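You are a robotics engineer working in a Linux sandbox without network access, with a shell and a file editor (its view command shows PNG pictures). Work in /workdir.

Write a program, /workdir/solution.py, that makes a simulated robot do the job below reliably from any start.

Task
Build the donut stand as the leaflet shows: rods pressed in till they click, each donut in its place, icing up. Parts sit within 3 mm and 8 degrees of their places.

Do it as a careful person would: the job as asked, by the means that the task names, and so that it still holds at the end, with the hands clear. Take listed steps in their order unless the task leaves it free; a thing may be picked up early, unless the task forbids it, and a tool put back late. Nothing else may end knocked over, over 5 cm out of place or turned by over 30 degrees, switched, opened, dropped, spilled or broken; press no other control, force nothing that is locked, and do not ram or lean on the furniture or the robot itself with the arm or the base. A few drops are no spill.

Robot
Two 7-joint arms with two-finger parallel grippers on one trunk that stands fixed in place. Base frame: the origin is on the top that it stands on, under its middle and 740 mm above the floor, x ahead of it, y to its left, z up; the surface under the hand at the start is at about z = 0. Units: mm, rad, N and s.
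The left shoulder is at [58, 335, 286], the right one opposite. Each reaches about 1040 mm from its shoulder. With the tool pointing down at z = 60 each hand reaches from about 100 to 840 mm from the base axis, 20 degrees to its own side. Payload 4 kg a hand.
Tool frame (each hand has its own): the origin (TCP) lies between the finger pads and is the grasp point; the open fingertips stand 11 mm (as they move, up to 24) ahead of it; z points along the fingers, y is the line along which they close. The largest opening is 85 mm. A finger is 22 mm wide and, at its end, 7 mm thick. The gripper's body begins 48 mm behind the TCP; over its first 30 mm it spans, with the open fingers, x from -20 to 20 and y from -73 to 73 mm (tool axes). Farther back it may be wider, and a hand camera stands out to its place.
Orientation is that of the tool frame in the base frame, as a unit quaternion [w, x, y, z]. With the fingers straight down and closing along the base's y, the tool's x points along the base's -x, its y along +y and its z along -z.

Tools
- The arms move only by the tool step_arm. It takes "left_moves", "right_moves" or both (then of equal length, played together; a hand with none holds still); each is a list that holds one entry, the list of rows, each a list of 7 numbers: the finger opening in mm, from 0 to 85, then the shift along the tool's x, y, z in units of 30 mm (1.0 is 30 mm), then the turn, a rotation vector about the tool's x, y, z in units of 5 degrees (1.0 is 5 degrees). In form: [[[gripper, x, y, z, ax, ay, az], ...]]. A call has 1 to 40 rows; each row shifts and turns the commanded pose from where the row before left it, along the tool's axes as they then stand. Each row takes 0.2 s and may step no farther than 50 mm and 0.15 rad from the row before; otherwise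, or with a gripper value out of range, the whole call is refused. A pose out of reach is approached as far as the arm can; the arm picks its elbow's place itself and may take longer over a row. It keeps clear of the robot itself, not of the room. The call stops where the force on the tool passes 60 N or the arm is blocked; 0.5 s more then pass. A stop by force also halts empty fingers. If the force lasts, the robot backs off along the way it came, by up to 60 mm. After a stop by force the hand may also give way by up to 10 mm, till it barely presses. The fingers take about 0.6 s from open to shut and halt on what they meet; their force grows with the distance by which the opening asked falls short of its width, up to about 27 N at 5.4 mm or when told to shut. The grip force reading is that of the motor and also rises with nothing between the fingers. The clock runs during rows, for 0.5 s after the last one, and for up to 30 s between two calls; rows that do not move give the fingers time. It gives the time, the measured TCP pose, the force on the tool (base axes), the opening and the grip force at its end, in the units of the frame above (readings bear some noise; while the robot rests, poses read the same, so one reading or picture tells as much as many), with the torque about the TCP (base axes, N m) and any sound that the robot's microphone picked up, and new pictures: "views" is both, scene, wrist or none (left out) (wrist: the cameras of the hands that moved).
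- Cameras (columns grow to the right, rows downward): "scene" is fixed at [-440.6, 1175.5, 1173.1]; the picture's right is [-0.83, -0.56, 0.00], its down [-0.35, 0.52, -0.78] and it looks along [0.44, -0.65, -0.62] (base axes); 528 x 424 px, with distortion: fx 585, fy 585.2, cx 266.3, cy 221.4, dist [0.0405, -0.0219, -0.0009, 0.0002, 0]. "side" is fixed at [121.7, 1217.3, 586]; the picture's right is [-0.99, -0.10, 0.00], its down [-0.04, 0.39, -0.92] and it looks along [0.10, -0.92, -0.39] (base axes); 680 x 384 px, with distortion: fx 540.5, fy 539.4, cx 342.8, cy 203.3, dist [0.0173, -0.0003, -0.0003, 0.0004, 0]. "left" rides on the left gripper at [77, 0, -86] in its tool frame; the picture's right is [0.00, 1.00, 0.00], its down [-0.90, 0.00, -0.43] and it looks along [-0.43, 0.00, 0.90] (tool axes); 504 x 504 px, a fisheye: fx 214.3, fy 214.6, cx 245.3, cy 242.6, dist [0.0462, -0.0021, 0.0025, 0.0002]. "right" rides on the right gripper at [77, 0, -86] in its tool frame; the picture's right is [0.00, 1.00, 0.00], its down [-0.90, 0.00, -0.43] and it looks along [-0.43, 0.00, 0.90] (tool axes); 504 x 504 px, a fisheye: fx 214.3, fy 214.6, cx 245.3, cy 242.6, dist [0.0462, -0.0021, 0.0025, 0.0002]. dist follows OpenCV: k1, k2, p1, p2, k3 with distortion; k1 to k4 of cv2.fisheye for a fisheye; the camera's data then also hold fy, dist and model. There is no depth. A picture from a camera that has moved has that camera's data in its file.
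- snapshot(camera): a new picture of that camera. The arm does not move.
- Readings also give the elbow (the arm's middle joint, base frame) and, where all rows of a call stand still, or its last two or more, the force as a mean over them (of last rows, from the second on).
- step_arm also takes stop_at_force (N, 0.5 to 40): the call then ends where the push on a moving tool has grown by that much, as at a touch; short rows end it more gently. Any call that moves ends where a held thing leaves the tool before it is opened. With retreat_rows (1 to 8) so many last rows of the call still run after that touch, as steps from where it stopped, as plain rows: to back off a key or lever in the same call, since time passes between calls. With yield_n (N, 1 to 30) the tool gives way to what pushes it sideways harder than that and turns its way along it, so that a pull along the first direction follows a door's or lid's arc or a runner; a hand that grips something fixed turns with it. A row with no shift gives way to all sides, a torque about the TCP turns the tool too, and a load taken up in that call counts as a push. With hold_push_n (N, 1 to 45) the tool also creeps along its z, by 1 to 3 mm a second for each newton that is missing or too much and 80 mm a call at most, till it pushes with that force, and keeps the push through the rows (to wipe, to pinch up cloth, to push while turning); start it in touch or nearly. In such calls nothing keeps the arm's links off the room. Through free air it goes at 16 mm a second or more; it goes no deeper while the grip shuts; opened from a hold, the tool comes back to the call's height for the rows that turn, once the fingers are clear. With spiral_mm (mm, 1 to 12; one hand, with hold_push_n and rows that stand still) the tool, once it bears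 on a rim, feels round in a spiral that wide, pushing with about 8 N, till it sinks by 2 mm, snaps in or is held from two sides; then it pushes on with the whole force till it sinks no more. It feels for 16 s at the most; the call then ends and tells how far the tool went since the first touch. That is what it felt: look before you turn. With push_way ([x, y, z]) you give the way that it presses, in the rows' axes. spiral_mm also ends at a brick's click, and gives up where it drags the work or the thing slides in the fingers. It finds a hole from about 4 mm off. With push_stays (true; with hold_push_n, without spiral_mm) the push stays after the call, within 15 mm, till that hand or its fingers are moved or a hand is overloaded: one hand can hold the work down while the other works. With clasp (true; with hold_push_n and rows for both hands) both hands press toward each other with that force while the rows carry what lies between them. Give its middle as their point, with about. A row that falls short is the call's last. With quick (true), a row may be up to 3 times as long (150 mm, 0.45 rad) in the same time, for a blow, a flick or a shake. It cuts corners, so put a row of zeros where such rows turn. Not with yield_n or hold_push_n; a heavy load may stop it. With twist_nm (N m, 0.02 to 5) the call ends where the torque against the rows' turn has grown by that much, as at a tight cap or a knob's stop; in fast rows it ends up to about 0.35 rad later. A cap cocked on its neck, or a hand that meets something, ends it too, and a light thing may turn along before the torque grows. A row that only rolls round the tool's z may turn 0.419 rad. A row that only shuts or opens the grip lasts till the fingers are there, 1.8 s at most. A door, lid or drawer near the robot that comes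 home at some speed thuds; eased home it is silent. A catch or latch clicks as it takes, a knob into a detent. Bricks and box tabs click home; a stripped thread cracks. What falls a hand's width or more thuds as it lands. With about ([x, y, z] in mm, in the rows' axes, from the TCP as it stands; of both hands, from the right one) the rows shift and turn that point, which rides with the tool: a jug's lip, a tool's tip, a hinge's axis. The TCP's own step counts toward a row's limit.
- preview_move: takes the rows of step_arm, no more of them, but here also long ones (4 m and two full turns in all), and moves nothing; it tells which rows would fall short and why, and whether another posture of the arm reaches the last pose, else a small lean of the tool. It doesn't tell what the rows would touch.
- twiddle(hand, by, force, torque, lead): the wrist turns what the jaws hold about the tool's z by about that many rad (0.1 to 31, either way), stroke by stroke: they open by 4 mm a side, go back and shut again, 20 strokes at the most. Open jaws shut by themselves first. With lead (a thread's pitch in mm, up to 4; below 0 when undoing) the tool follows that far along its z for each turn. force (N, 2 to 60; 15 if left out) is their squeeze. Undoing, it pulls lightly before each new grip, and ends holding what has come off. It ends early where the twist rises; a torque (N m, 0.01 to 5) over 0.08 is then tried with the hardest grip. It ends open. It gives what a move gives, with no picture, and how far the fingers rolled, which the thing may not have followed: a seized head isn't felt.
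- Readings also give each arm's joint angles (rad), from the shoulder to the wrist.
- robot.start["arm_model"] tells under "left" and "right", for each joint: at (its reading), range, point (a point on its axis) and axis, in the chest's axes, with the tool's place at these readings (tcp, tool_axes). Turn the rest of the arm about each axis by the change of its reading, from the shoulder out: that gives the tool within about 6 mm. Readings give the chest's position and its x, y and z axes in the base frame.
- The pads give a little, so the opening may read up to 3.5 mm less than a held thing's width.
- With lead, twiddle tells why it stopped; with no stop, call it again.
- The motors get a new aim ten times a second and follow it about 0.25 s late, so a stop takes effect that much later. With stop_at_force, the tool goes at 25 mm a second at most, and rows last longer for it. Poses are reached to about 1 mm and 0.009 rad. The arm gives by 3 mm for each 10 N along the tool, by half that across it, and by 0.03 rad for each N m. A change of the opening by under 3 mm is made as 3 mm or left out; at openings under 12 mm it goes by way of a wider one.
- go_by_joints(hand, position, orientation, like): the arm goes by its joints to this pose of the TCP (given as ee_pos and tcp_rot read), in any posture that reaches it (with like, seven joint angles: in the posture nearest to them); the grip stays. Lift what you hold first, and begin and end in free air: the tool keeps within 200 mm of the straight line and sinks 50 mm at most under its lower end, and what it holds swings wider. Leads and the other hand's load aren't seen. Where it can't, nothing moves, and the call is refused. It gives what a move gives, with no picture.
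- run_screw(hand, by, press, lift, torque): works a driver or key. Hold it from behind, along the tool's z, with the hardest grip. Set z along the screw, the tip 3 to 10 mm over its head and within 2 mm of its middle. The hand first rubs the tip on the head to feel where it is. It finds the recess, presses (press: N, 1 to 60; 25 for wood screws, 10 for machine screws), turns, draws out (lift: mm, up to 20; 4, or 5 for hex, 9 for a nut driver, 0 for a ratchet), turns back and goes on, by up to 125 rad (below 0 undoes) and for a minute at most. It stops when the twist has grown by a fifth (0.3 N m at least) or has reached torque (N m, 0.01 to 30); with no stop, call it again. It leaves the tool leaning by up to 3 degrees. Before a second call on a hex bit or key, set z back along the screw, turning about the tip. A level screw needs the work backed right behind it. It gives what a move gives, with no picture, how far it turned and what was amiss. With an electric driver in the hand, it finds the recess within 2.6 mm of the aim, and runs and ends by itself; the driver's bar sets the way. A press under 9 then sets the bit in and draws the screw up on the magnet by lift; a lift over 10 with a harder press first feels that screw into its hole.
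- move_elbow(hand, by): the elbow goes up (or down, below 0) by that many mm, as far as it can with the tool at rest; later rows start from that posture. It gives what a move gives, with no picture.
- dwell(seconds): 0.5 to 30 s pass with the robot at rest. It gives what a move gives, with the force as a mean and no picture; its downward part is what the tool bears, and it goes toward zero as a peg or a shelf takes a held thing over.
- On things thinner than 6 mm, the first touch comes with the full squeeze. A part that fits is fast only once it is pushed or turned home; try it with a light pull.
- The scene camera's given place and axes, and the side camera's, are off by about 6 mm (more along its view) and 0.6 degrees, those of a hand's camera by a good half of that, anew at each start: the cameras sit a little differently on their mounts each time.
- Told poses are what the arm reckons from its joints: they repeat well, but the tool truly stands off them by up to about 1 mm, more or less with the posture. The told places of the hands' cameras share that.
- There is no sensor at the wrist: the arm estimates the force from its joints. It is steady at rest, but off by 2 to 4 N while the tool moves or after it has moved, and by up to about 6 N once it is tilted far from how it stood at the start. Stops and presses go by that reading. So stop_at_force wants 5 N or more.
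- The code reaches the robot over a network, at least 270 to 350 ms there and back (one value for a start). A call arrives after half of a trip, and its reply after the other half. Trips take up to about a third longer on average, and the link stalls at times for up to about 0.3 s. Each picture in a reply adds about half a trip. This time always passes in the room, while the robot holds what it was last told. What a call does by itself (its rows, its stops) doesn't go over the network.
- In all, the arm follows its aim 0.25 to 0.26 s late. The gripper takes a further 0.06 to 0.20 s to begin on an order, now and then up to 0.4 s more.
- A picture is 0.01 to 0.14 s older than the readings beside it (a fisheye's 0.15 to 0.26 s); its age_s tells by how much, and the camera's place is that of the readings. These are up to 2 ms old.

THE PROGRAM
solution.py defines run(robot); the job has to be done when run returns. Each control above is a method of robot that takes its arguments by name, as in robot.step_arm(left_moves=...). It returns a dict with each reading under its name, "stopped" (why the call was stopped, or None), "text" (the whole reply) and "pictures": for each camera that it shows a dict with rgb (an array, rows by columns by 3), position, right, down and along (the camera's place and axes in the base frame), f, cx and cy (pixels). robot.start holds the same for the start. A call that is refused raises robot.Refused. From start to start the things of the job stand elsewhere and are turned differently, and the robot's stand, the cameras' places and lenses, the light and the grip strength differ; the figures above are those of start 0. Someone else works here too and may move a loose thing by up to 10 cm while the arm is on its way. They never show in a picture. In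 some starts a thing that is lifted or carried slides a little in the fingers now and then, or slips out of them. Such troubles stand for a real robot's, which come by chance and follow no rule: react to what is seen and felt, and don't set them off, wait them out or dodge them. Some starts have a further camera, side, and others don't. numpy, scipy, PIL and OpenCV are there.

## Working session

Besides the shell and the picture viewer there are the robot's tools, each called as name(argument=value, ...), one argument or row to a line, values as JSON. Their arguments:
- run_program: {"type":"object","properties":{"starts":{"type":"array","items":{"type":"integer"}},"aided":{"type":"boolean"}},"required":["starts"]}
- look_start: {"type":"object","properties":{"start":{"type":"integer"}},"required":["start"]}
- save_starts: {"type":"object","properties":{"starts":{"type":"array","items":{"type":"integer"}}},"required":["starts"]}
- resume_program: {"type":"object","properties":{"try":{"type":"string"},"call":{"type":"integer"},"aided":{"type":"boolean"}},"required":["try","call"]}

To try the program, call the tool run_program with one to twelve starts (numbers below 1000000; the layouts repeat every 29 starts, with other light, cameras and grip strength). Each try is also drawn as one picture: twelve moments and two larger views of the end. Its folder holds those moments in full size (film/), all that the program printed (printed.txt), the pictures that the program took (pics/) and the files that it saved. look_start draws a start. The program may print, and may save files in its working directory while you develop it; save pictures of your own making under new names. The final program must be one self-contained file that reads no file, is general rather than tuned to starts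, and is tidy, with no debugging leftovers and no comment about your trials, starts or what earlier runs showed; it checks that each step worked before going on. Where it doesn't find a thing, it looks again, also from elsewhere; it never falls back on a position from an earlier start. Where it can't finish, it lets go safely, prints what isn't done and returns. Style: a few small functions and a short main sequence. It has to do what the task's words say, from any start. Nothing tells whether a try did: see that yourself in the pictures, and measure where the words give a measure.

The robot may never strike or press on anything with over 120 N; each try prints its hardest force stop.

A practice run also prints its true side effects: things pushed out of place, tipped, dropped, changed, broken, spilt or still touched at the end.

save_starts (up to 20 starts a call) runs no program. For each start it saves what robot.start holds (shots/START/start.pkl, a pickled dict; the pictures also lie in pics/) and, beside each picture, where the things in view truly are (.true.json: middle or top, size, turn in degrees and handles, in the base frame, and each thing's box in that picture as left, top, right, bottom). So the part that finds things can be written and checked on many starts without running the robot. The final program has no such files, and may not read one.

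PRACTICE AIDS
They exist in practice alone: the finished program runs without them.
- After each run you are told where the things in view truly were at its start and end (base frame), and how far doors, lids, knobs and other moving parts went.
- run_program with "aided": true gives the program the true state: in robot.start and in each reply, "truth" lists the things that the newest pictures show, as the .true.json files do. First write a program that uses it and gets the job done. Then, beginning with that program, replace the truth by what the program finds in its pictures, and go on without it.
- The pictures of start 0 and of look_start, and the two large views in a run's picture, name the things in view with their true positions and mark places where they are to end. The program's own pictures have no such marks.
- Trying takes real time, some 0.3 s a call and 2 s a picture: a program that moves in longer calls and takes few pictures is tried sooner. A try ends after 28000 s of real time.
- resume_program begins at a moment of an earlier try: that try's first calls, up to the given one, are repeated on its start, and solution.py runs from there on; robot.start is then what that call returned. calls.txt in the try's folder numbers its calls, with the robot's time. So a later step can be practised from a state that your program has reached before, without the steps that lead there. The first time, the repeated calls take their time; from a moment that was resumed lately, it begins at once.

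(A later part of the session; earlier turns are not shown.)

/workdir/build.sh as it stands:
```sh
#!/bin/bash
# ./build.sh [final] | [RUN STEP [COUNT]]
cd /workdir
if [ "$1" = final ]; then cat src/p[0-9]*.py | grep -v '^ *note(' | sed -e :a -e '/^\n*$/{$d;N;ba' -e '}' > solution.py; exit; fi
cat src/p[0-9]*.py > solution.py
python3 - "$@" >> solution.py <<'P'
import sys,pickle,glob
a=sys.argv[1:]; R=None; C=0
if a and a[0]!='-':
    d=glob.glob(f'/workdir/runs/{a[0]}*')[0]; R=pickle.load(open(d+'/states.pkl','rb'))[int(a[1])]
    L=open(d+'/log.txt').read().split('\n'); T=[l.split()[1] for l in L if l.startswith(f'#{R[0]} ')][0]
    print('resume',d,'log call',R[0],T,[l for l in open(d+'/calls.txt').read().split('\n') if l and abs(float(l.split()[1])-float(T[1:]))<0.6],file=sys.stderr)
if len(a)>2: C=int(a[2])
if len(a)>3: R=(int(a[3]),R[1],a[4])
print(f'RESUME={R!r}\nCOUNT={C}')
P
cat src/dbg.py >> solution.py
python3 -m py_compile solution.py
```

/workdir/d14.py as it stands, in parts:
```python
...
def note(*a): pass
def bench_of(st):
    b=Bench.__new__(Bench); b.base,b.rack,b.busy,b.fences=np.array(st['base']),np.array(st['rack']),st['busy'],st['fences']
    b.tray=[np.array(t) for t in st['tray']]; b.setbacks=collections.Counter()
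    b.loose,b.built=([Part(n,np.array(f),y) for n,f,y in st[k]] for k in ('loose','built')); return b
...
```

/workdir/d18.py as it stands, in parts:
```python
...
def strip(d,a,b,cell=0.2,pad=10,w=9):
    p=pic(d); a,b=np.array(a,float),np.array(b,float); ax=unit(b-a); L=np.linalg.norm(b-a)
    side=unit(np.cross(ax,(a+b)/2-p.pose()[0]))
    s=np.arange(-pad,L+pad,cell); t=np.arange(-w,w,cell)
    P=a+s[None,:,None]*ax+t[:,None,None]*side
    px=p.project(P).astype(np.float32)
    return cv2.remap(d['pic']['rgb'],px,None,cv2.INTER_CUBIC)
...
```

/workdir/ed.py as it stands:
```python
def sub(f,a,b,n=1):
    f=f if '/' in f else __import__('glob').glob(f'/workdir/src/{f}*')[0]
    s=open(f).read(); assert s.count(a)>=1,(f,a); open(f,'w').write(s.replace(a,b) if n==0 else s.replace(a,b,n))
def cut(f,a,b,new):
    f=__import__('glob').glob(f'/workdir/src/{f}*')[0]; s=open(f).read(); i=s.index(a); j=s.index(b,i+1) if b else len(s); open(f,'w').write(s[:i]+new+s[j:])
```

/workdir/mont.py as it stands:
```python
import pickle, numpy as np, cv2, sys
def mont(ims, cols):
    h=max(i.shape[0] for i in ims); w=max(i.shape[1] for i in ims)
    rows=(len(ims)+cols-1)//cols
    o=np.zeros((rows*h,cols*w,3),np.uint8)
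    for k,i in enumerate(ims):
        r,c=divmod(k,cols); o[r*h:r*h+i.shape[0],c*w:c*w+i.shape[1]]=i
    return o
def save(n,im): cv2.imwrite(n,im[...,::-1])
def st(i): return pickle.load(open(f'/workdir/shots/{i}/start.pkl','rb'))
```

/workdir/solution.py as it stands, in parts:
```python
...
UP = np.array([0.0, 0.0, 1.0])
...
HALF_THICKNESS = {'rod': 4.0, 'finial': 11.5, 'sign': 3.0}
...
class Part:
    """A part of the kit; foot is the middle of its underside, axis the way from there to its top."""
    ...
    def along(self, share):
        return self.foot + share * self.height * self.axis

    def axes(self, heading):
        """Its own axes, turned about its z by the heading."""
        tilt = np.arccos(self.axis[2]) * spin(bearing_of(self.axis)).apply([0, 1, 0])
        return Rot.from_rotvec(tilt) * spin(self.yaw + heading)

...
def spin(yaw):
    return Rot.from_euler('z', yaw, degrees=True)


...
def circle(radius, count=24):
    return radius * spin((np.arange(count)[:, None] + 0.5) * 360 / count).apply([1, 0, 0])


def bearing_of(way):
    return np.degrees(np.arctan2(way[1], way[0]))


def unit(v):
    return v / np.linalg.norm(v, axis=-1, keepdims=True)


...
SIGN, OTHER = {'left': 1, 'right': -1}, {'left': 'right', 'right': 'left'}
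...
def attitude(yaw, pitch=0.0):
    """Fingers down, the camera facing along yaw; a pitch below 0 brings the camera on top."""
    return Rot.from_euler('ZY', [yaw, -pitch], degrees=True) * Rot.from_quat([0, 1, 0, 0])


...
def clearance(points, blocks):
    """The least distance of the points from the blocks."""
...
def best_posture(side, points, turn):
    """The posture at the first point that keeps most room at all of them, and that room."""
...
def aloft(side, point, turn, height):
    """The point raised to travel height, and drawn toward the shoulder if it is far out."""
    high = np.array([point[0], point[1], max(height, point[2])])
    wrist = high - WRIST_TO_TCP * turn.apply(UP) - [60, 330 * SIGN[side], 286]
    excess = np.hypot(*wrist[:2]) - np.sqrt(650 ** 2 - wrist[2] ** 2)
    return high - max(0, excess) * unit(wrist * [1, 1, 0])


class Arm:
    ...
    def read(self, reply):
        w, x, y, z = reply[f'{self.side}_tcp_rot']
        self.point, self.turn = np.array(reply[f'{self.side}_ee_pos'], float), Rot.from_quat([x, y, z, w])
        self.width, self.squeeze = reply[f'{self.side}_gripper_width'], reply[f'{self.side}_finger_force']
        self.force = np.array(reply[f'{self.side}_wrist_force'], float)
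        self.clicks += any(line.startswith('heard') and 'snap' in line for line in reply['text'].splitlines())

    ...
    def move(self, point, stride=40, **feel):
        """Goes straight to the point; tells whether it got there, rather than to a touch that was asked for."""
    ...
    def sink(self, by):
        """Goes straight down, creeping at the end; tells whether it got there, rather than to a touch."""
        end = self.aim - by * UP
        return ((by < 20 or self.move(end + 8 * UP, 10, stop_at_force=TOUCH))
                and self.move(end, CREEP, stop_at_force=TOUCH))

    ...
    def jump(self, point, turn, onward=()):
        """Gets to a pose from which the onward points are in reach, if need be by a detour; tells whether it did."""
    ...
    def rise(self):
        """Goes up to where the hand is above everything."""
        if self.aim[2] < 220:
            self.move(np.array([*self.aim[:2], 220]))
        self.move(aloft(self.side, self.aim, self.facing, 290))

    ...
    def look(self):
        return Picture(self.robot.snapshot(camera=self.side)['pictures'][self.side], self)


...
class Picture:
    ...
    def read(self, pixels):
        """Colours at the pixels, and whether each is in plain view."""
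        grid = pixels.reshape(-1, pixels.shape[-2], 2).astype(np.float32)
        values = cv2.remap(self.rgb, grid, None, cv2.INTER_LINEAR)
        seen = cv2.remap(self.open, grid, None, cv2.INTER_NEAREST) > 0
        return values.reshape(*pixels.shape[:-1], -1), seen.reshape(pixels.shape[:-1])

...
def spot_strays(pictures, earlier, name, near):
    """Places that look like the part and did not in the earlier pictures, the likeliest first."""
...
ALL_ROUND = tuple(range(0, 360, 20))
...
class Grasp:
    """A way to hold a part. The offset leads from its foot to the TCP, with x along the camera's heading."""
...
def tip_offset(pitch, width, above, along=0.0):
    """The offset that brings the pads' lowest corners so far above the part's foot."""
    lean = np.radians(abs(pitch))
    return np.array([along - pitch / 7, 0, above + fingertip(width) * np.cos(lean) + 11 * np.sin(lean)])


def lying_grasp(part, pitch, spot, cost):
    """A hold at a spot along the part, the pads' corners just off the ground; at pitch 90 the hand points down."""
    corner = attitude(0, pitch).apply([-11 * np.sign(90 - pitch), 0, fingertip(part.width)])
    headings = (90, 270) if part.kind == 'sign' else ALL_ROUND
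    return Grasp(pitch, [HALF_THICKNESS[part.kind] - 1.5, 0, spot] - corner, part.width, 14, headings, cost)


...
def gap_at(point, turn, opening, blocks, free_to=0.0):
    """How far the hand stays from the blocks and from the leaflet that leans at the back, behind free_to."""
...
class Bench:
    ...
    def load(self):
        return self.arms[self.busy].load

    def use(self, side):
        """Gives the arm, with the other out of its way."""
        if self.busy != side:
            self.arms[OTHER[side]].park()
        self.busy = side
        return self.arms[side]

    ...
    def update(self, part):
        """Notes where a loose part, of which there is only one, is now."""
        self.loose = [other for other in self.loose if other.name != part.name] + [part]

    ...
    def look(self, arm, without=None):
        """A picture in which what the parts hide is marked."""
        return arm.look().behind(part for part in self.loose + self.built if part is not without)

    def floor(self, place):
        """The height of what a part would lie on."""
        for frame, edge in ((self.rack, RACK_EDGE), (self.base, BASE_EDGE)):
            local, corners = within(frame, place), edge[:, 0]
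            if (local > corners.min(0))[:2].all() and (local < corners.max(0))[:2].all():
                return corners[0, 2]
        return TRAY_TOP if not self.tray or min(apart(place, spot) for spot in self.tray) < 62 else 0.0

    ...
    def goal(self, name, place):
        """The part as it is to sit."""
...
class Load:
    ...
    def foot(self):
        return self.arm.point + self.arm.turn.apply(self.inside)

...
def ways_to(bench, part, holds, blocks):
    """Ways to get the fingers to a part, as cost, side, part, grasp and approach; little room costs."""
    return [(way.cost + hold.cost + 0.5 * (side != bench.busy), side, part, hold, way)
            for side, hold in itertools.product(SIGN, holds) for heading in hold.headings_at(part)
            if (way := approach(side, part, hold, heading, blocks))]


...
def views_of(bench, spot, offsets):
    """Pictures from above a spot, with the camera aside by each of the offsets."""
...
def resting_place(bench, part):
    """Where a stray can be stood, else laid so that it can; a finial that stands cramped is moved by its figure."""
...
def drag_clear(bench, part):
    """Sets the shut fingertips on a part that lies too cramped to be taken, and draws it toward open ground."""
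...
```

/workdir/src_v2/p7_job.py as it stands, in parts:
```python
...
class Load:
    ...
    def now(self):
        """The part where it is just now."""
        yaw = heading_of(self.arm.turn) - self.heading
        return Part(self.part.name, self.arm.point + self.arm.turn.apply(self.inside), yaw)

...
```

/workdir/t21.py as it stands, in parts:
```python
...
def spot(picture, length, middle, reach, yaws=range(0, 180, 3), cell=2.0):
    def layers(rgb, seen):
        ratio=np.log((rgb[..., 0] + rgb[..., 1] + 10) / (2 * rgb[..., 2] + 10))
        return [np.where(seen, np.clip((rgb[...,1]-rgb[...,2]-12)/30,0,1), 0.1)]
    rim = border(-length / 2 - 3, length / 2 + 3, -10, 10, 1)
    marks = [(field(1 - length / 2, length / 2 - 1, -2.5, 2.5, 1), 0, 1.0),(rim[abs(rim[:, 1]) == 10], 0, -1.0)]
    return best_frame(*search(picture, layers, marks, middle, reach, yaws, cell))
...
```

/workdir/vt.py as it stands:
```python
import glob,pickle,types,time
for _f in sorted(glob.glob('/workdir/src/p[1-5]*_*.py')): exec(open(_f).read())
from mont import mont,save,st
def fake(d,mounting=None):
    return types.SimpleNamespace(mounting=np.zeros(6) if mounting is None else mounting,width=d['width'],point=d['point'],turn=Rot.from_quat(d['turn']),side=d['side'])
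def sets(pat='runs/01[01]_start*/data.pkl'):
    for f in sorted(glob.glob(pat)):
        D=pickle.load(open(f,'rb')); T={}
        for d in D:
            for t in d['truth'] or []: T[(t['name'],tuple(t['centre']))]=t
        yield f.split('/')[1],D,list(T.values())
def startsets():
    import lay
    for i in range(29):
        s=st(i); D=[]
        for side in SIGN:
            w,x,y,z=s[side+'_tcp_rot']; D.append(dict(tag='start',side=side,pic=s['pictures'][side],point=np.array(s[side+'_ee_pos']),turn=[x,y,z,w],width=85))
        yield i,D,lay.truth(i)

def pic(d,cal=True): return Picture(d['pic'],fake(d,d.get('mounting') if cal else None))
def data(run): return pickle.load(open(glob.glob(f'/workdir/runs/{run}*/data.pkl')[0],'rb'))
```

```bash
cd /workdir && stat -c '%y %n' solution.py runs/055_start12*/log.txt runs/054_start12[02]/log.txt runs/046_start10[15]/log.txt runs/045*/log.txt 2>/dev/null | cut -c1-19,36- | head -20; cp -r src src_v10; python3 - <<'E'
from ed import sub,cut
cut('p9','def views_of','def as_it_lies','''def views_of(bench, spot):
    """Pictures of a spot from round about above it, or else from the robot's front; none if no hand gets there."""
    def plan(side, middle, yaw, height):
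        turn = attitude(yaw)
        points = middle + circle(90, 4) - turn.apply([77, 0, height])
        gap = min(gap_at(point, turn, 85, bench.blocks()) for point in points)
        return min(best_posture(side, points, turn)[1], (gap - 25) / 50) - height / 1000, turn, points

    sides = sorted(SIGN, key=lambda side: -SIGN[side] * spot[1])
    for shift, side in itertools.product((0, 70, 140), sides):
        middle = spot + shift * unit([400, 0, spot[2]] - spot)
        room, turn, points = max((plan(side, middle, yaw, height) for yaw in ALL_ROUND for height in (115, 165, 230)),
                                 key=lambda found: found[0])
        if room > -0.2 and bench.use(side).jump(aloft(side, points[0], turn, 290), turn, points):
            arm = bench.arms[side]
            pictures = [arm.look() for point in points if arm.move(point)]
            arm.rise()
            return pictures
    return []


''')
sub('p9','''    views = [view.behind(others) for view in views_of(bench, spot, circle(90, 4))]
''','''    if not (views := [view.behind(others) for view in views_of(bench, spot)]):
        return None
''')
sub('p9','''    spots = spot_strays(now, bench.first_pictures, goal.name, bench.mishap)[:3]
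''','''    spots = [*spot_strays(now, bench.first_pictures, goal.name, bench.mishap)[:3], bench.mishap]
''')
sub('p9',"else drag_clear(bench, part)","else shove(bench, part)")
cut('p9','def drag_clear','def turn_over','''def shoves(bench, part):
    """Where shut fingertips might be set, behind a part or on its back, with the push from there and its cost."""
    def gain(push):
        gaps = [clearance(body + share * push, blocks) for share in np.linspace(0, 1, 7)]
        return (min(40, gaps[-1]) + 3 * (min(gaps) - gaps[0])) / 5 - np.linalg.norm(push) / 50

    blocks, body = bench.blocks(part), np.array([part.along(share) for share in (0, 0.5, 1)])
    middle, half = part.along(0.17 if part.kind == 'finial' else 0.5), HALF_THICKNESS[part.kind]
    corners = np.vstack([body + part.axes(0).apply([0, side * part.width / 2, 0]) for side in (-1, 1)])
    for way in circle(1, 16):
        push, back = max((length * way for length in (45, 90, 135)), key=gain), ((middle - corners) @ way).max() + 15
        behind = np.array([*(middle - back * way)[:2], max(corners[:, 2].min() - half, bench.floor(middle - back * way))])
        if behind[2] < middle[2]:
            yield Part(part.name, behind + 10 * UP, bearing_of(way)), push, np.random.uniform(0, 2) - gain(push)
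        yield Part(part.name, middle + half * UP, bearing_of(way)), push, (1 if part.kind == 'rod' else 7) - gain(push)


def shove(bench, part):
    """Moves a part that lies too cramped to be taken toward open ground; gives it as it should lie now."""
    tips = [Grasp(p, tip_offset(p, 0, 0), 0, 0, (0, 90, 180, 270), abs(p) / 40) for p in (0, -20, 20)]
    blocks, pushes, choices = bench.blocks(part), {}, []
    for start, push, cost in shoves(bench, part):
        pushes[start] = push
        choices += [(cost + more, side, start, tip, way) for more, side, _, tip, way in ways_to(bench, start, tips, blocks)
                    if all(gap_at(way.low + share * push, way.turn, 0, blocks) > 1 for share in (0.3, 0.6, 1))]
    arm, start, _, way = go_over(bench, choices)
    if not (arm.sink(way.clear[2] - way.low[2] - 6) and arm.sink(14)):
        arm.move(arm.point - 1.5 * UP)
    before = arm.point
    arm.move(arm.aim + pushes[start], 4, stop_at_force=10)
    note('drag', pushes[start], arm.force, arm.point - way.low)
    moved = Part(part.name, part.foot + 0.7 * (arm.point - before), part.yaw, part.axis)
    arm.rise()
    return moved


''')
sub('p6',"spots = (40, 33), (35, 33), (90, 18), (65, 22), (115, 15)","spots = (40, 33), (35, 33), *itertools.product((50, 70, 90, 110, 130), (8, 18, 29))")
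sub('p6',"return [lying_grasp(part, p, spot, 0) for p, spot in spots] + [","return [lying_grasp(part, p, spot, abs(spot - 18) / 30) for p, spot in spots] + [")
sub('p6','''    """With the first two, the part can also be stood up."""
''','''    """With the flatter ones, a finial or the sign can also be stood up."""
''')
sub('p9',"for spot in spots if name != 'sign' or part.axis[2] in (0, 1)]","for spot in spots if name != 'sign' or part.axis[2] in (0, 1)]")
E
./build.sh - 0 0 && cat > d27.py <<'E'
from d14 import *
def P(name,mid,bearing,z,roll=0):
    ax=spin(bearing).apply([np.sqrt(1-z*z),0,z]); return Part(name,np.array(mid,float)-(18.5 if name=='sign' else 11)*ax,bearing+roll,ax)
class Stop(Exception): pass
def go_over(b,ch):
    ch=sorted(ch,key=lambda c:c[0]); print('   shove',len(ch),[(round(c[0],1),c[1][0],c[2].foot.round().tolist(),round(c[2].yaw)) for c in ch[:2]]); raise Stop
for run,k,part in [('055_start123',17,P('sign',(313,-34,16),167,.6)),('055_start123',17,P('sign',(321,-33,11),160,.27)),('055_start124',16,P('horseshoe',(289,84,37),131,.07)),('055_start125',15,P('horseshoe',(374,-81,15),57,.2)),
   ('055_start125',16,P('trophy',(339,84,15),31,0)),('055_start125',17,P('sign',(215,40,15),180,.04)),('055_start126',15,P('rose',(252,-231,36),155,.36)),('055_start126',17,P('sign',(267,-75,30),-163,-.33)),('055_start126',17,P('sign',(230,-94,16),-157,-.7)),
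   ('055_start123',15,P('rose',(200,-300,31),-108,0)),('055_start125',15,P('rose',(195,-290,12),-120,0))][int(sys.argv[1])::2]:
    b=bench_of(pickle.load(open(f'runs/{run}/states.pkl','rb'))[k][1]); b.update(part); t=time.time()
    g=resting_place(b,part); print(run,part.name,part.foot.round(),g and (g.foot.round(),g.lying),'%.0fs'%(time.time()-t))
    if not g:
        try: shove(b,part)
        except Stop: pass
E
(python3 d27.py 0 > /tmp/a0 2>&1 & python3 d27.py 1 > /tmp/a1 2>&1; wait); cat /tmp/a0 /tmp/a1
```

```text
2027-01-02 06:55:41 solution.py
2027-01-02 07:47:56 runs/055_start123/log.txt
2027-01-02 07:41:53 runs/055_start124/log.txt
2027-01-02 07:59:06 runs/055_start125/log.txt
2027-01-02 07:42:21 runs/055_start126/log.txt
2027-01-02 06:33:22 runs/054_start120/log.txt
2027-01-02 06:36:17 runs/054_start122/log.txt
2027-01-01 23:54:03 runs/046_start101/log.txt
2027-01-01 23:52:50 runs/046_start105/log.txt
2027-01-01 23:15:25 runs/045_start1/log.txt
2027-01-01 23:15:59 runs/045_start2/log.txt
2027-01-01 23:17:57 runs/045_start3/log.txt
055_start123 sign [327. -37.   5.] None 4s
Traceback (most recent call last):
  File "/workdir/d27.py", line 13, in <module>
    try: shove(b,part)
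         ~~~~~^^^^^^^^
  File "<string>", line 193, in shove
  File "<string>", line 131, in go_over
  File "<string>", line 22, in use
AttributeError: 'Bench' object has no attribute 'arms'
055_start123 sign [338. -39.   6.] None 4s
Traceback (most recent call last):
  File "/workdir/d27.py", line 13, in <module>
    try: shove(b,part)
         ~~~~~^^^^^^^^
  File "<string>", line 193, in shove
  File "<string>", line 131, in go_over
  File "<string>", line 22, in use
AttributeError: 'Bench' object has no attribute 'arms'
```

```bash
cd /workdir && sed -i 's/^for run,k,part in/import d14; d14.go_over=go_over\nfor run,k,part in/' d27.py && (python3 d27.py 0 > /tmp/a0 2>&1 & python3 d27.py 1 > /tmp/a1 2>&1; wait); cat /tmp/a0 /tmp/a1 | sed 's/np.float64//g'
```

```text
055_start123 sign [327. -37.   5.] None 5s
   shove 80 [((2.1), 'l', [313.0, -34.0, 19.0], -11), ((2.1), 'l', [313.0, -34.0, 19.0], -11)]
055_start124 horseshoe [296.  76.  36.] None 3s
   shove 46 [((-0.2), 'l', [295.0, 54.0, 35.0], 101), ((-0.0), 'l', [295.0, 54.0, 35.0], 101)]
055_start125 trophy [330.  78.  15.] None 3s
   shove 305 [((-3.4), 'r', [407.0, 98.0, 15.0], -169), ((-3.3), 'r', [407.0, 98.0, 15.0], -169)]
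055_start126 rose [ 261. -235.   32.] None 3s
   shove 12 [((4.4), 'r', [252.0, -231.0, 48.0], 34), ((4.5), 'r', [252.0, -231.0, 48.0], 34)]
055_start126 sign [242. -89.  29.] None 5s
   shove 12 [((3.1), 'l', [230.0, -94.0, 19.0], -146), ((3.6), 'r', [230.0, -94.0, 19.0], -146)]
055_start125 rose [ 200. -280.   12.] None 3s
   shove 31 [((-2.0), 'r', [207.0, -352.0, 10.0], 101), ((-1.7), 'l', [201.0, -261.0, 10.0], -101)]
055_start123 sign [338. -39.   6.] None 5s
   shove 277 [((0.8), 'l', [321.0, -33.0, 14.0], -11), ((0.8), 'l', [321.0, -33.0, 14.0], -11)]
055_start125 horseshoe [368. -90.  13.] None 3s
   shove 48 [((2.8), 'l', [374.0, -81.0, 27.0], -56), ((2.8), 'r', [374.0, -81.0, 27.0], -56)]
055_start125 sign [233.  40.  14.] None 5s
   shove 296 [((-1.6), 'r', [173.0, 12.0, 21.0], 34), ((-1.6), 'r', [173.0, 12.0, 21.0], 34)]
055_start126 sign [284. -70.  36.] None 5s
   shove 96 [((-4.6), 'l', [222.0, -45.0, 34.0], -34), ((-4.5), 'l', [257.0, -23.0, 34.0], -79)]
055_start123 rose [ 203. -290.   31.] None 2s
   shove 48 [((-5.1), 'l', [226.0, -283.0, 30.0], -146), ((-3.2), 'l', [232.0, -348.0, 30.0], 124)]
```

```bash
cd /workdir && cat > d28.py <<'E'
from vt import *
ims=[]
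for run,n,c in (('055_start123',1439,(313,-34,16)),('055_start123',1503,(321,-33,11)),('055_start125',1626,(215,40,15)),('055_start126',1197,(267,-75,30)),('055_start126',1264,(230,-94,16)),('055_start124',901,(289,84,37)),('055_start125',805,(374,-81,15)),('055_start126',674,(252,-231,36))):
    D=[d for d in data(run) if d['n']<=n][-4:]
    for d in D[::2]:
        p=pic(d); _,rgb,_=p.plan(np.array(c,float),80,0.5); ims.append(np.clip(rgb,0,255).astype(np.uint8)[::-1])
cv2.imwrite('v/a.png',np.vstack([np.hstack(ims[i:i+4]) for i in range(0,16,4)])[...,::-1])
E
python3 d28.py
```

```text
(no output)
```

View /workdir/v/a.png

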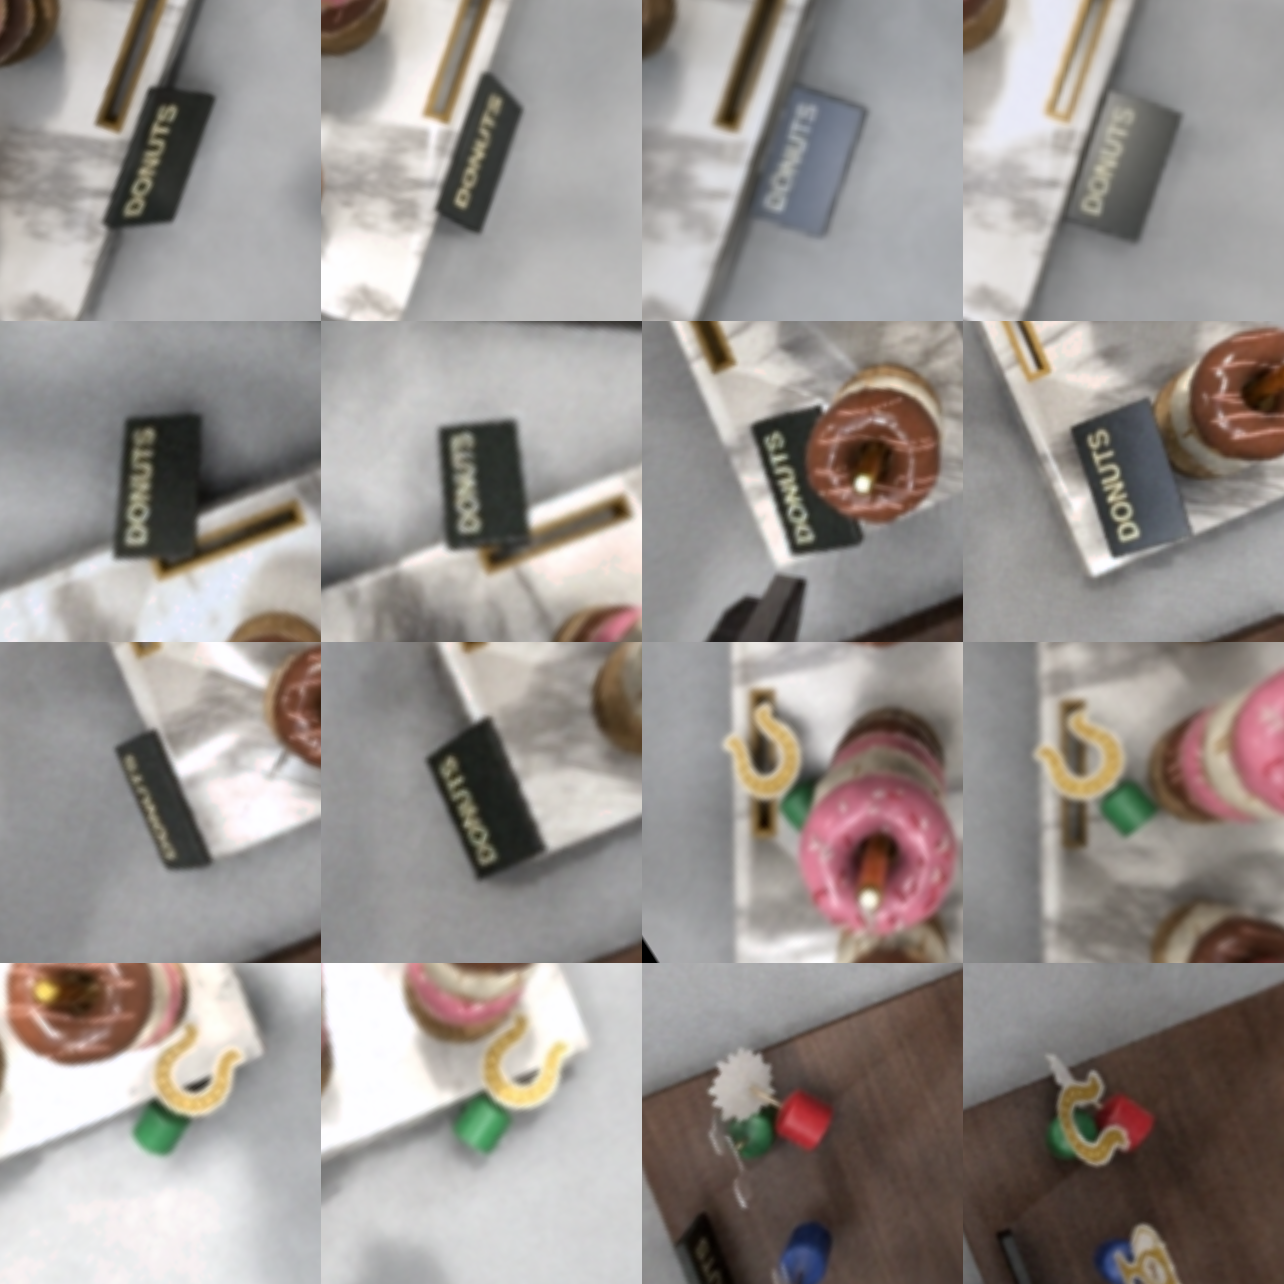

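```bash
cd /workdir && sed -i "s/; b.update(part); t=time.time()/; b.loose=[q for q in b.loose if q.kind!='finial' or part.name=='rose']; b.update(part); t=time.time()/; s/P('sign',(215,40,15),180,.04)/P('sign',(215,40,15),180,.04,18)/" d27.py && sed -i 's/for p in (0, -20, 20)\]\n    blocks, pushes/X/' src/p9_main.py && python3 - <<'E'
from ed import sub
sub('p9',"abs(p) / 40) for p in (0, -20, 20)]","abs(p) / 40) for p in (0, -20, 20, -35, 35)]")
E
(python3 d27.py 0 > /tmp/a0 2>&1 & python3 d27.py 1 > /tmp/a1 2>&1; wait); cat /tmp/a0 /tmp/a1 | sed 's/np.float64//g'
```

```text
055_start123 sign [327. -37.   5.] (array([ 360., -347.,   23.]), np.True_) 4s
055_start124 horseshoe [296.  76.  36.] None 3s
   shove 76 [((-0.8), 'l', [295.0, 54.0, 35.0], 101), ((-0.7), 'l', [295.0, 54.0, 35.0], 101)]
055_start125 trophy [330.  78.  15.] None 3s
   shove 413 [((-4.6), 'r', [407.0, 98.0, 15.0], -169), ((-4.6), 'r', [407.0, 98.0, 15.0], -169)]
055_start126 rose [ 261. -235.   32.] None 3s
   shove 14 [((4.4), 'r', [252.0, -231.0, 48.0], 34), ((4.4), 'r', [252.0, -231.0, 48.0], 34)]
055_start126 sign [242. -89.  29.] (array([ 387., -306.,   23.]), np.True_) 4s
055_start125 rose [ 200. -280.   12.] None 3s
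   shove 66 [((-1.0), 'l', [201.0, -261.0, 10.0], -101), ((-0.8), 'r', [207.0, -352.0, 10.0], 101)]
055_start123 sign [338. -39.   6.] (array([ 360., -347.,   23.]), np.True_) 5s
055_start125 horseshoe [368. -90.  13.] None 3s
   shove 63 [((2.8), 'l', [374.0, -81.0, 27.0], -56), ((2.8), 'r', [374.0, -81.0, 27.0], -56)]
055_start125 sign [233.  40.  14.] None 4s
   shove 369 [((-2.6), 'l', [254.0, 48.0, 10.0], -169), ((-2.6), 'l', [254.0, 48.0, 10.0], -169)]
055_start126 sign [284. -70.  36.] (array([ 387., -306.,   23.]), np.True_) 5s
055_start123 rose [ 203. -290.   31.] None 2s
   shove 112 [((-4.4), 'l', [226.0, -283.0, 30.0], -146), ((-2.8), 'l', [232.0, -348.0, 30.0], 124)]
```

```bash
cd /workdir && cat > lint.py <<'E'
import ast,re,collections
src=open('solution.py').read(); t=ast.parse(src)
for i,l in enumerate(src.split('\n'),1):
    if len(l)>120: print('LONG',i,len(l),l.strip()[:60])
words=collections.Counter(re.findall(r'\w+',src))
for n in ast.walk(t):
    if isinstance(n,(ast.FunctionDef,ast.ClassDef)) and words[n.name]<2 and not n.name.startswith('__') and n.name!='run': print('UNUSED def',n.name)
    if isinstance(n,ast.FunctionDef):
        loads={x.id for x in ast.walk(n) if isinstance(x,ast.Name) and isinstance(x.ctx,ast.Load)}
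        stores={x.id for x in ast.walk(n) if isinstance(x,ast.Name) and isinstance(x.ctx,ast.Store)}|{a.arg for a in n.args.args}
        if u:=stores-loads-{'_','self'}: print('unused',n.name,u)
        if n.end_lineno-n.lineno>24: print('BIG',n.name,n.end_lineno-n.lineno)
import builtins
top={x.id for s in t.body if isinstance(s,ast.Assign) for x in ast.walk(s) if isinstance(x,ast.Name) and isinstance(x.ctx,ast.Store)}
print('unused top',[k for k in top if words[k]<2])
defined=top|{n.name for n in ast.walk(t) if isinstance(n,(ast.FunctionDef,ast.ClassDef))}|{x.id for x in ast.walk(t) if isinstance(x,ast.Name) and isinstance(x.ctx,ast.Store)}|{a.arg for a in ast.walk(t) if isinstance(a,ast.arg)}|{a.asname or a.name for a in ast.walk(t) if isinstance(a,ast.alias)}|set(dir(builtins))|{h.name for h in ast.walk(t) if isinstance(h,ast.ExceptHandler)}
print('undefined',{x.id for x in ast.walk(t) if isinstance(x,ast.Name)}-defined); print(len(src.split('\n')),'lines')
E
./build.sh final; python3 lint.py
```

```text
LONG 87 125 return [(*self.along(0.5)[:2], bearing_of(self.axis), apart(
LONG 700 125 'rod': (field(-half, half, 0, 0), field(-half, half, -10, 10
LONG 965 123 return [(*self.base, 144, 67, 0, BASE_TOP), (*at(self.rack, 
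LONG 1642 122 behind = np.array([*(middle - back * way)[:2], max(corners[:
LONG 1654 123 choices += [(cost + more, side, start, tip, way) for more, s
LONG 1674 128 leaning, upright = (Grasp(p, [22, 0, 27] - attitude(0, p).ap
unused set_rod {'way'}
unused set_on {'way'}
BIG resting_place 25
unused top []
undefined set()
1739 lines
```

```bash
cd /workdir && ./build.sh final && python3 lint.py; wc -l solution.py; ls src; ls runs | tail -5
```

```text
LONG 87 125 return [(*self.along(0.5)[:2], bearing_of(self.axis), apart(
LONG 700 125 'rod': (field(-half, half, 0, 0), field(-half, half, -10, 10
LONG 965 123 return [(*self.base, 144, 67, 0, BASE_TOP), (*at(self.rack, 
LONG 1642 122 behind = np.array([*(middle - back * way)[:2], max(corners[:
LONG 1654 123 choices += [(cost + more, side, start, tip, way) for more, s
LONG 1674 128 leaning, upright = (Grasp(p, [22, 0, 27] - attitude(0, p).ap
unused set_rod {'way'}
unused set_on {'way'}
BIG resting_place 25
unused top []
undefined set()
1739 lines
1738 solution.py
dbg.py
p1_model.py
p2_arm.py
p3_picture.py
p4_find.py
p5_edges.py
p5b_fallen.py
p6_plan.py
p7_job.py
p8_hand.py
p9_main.py
054_start122
055_start123
055_start124
055_start125
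055_start126
```

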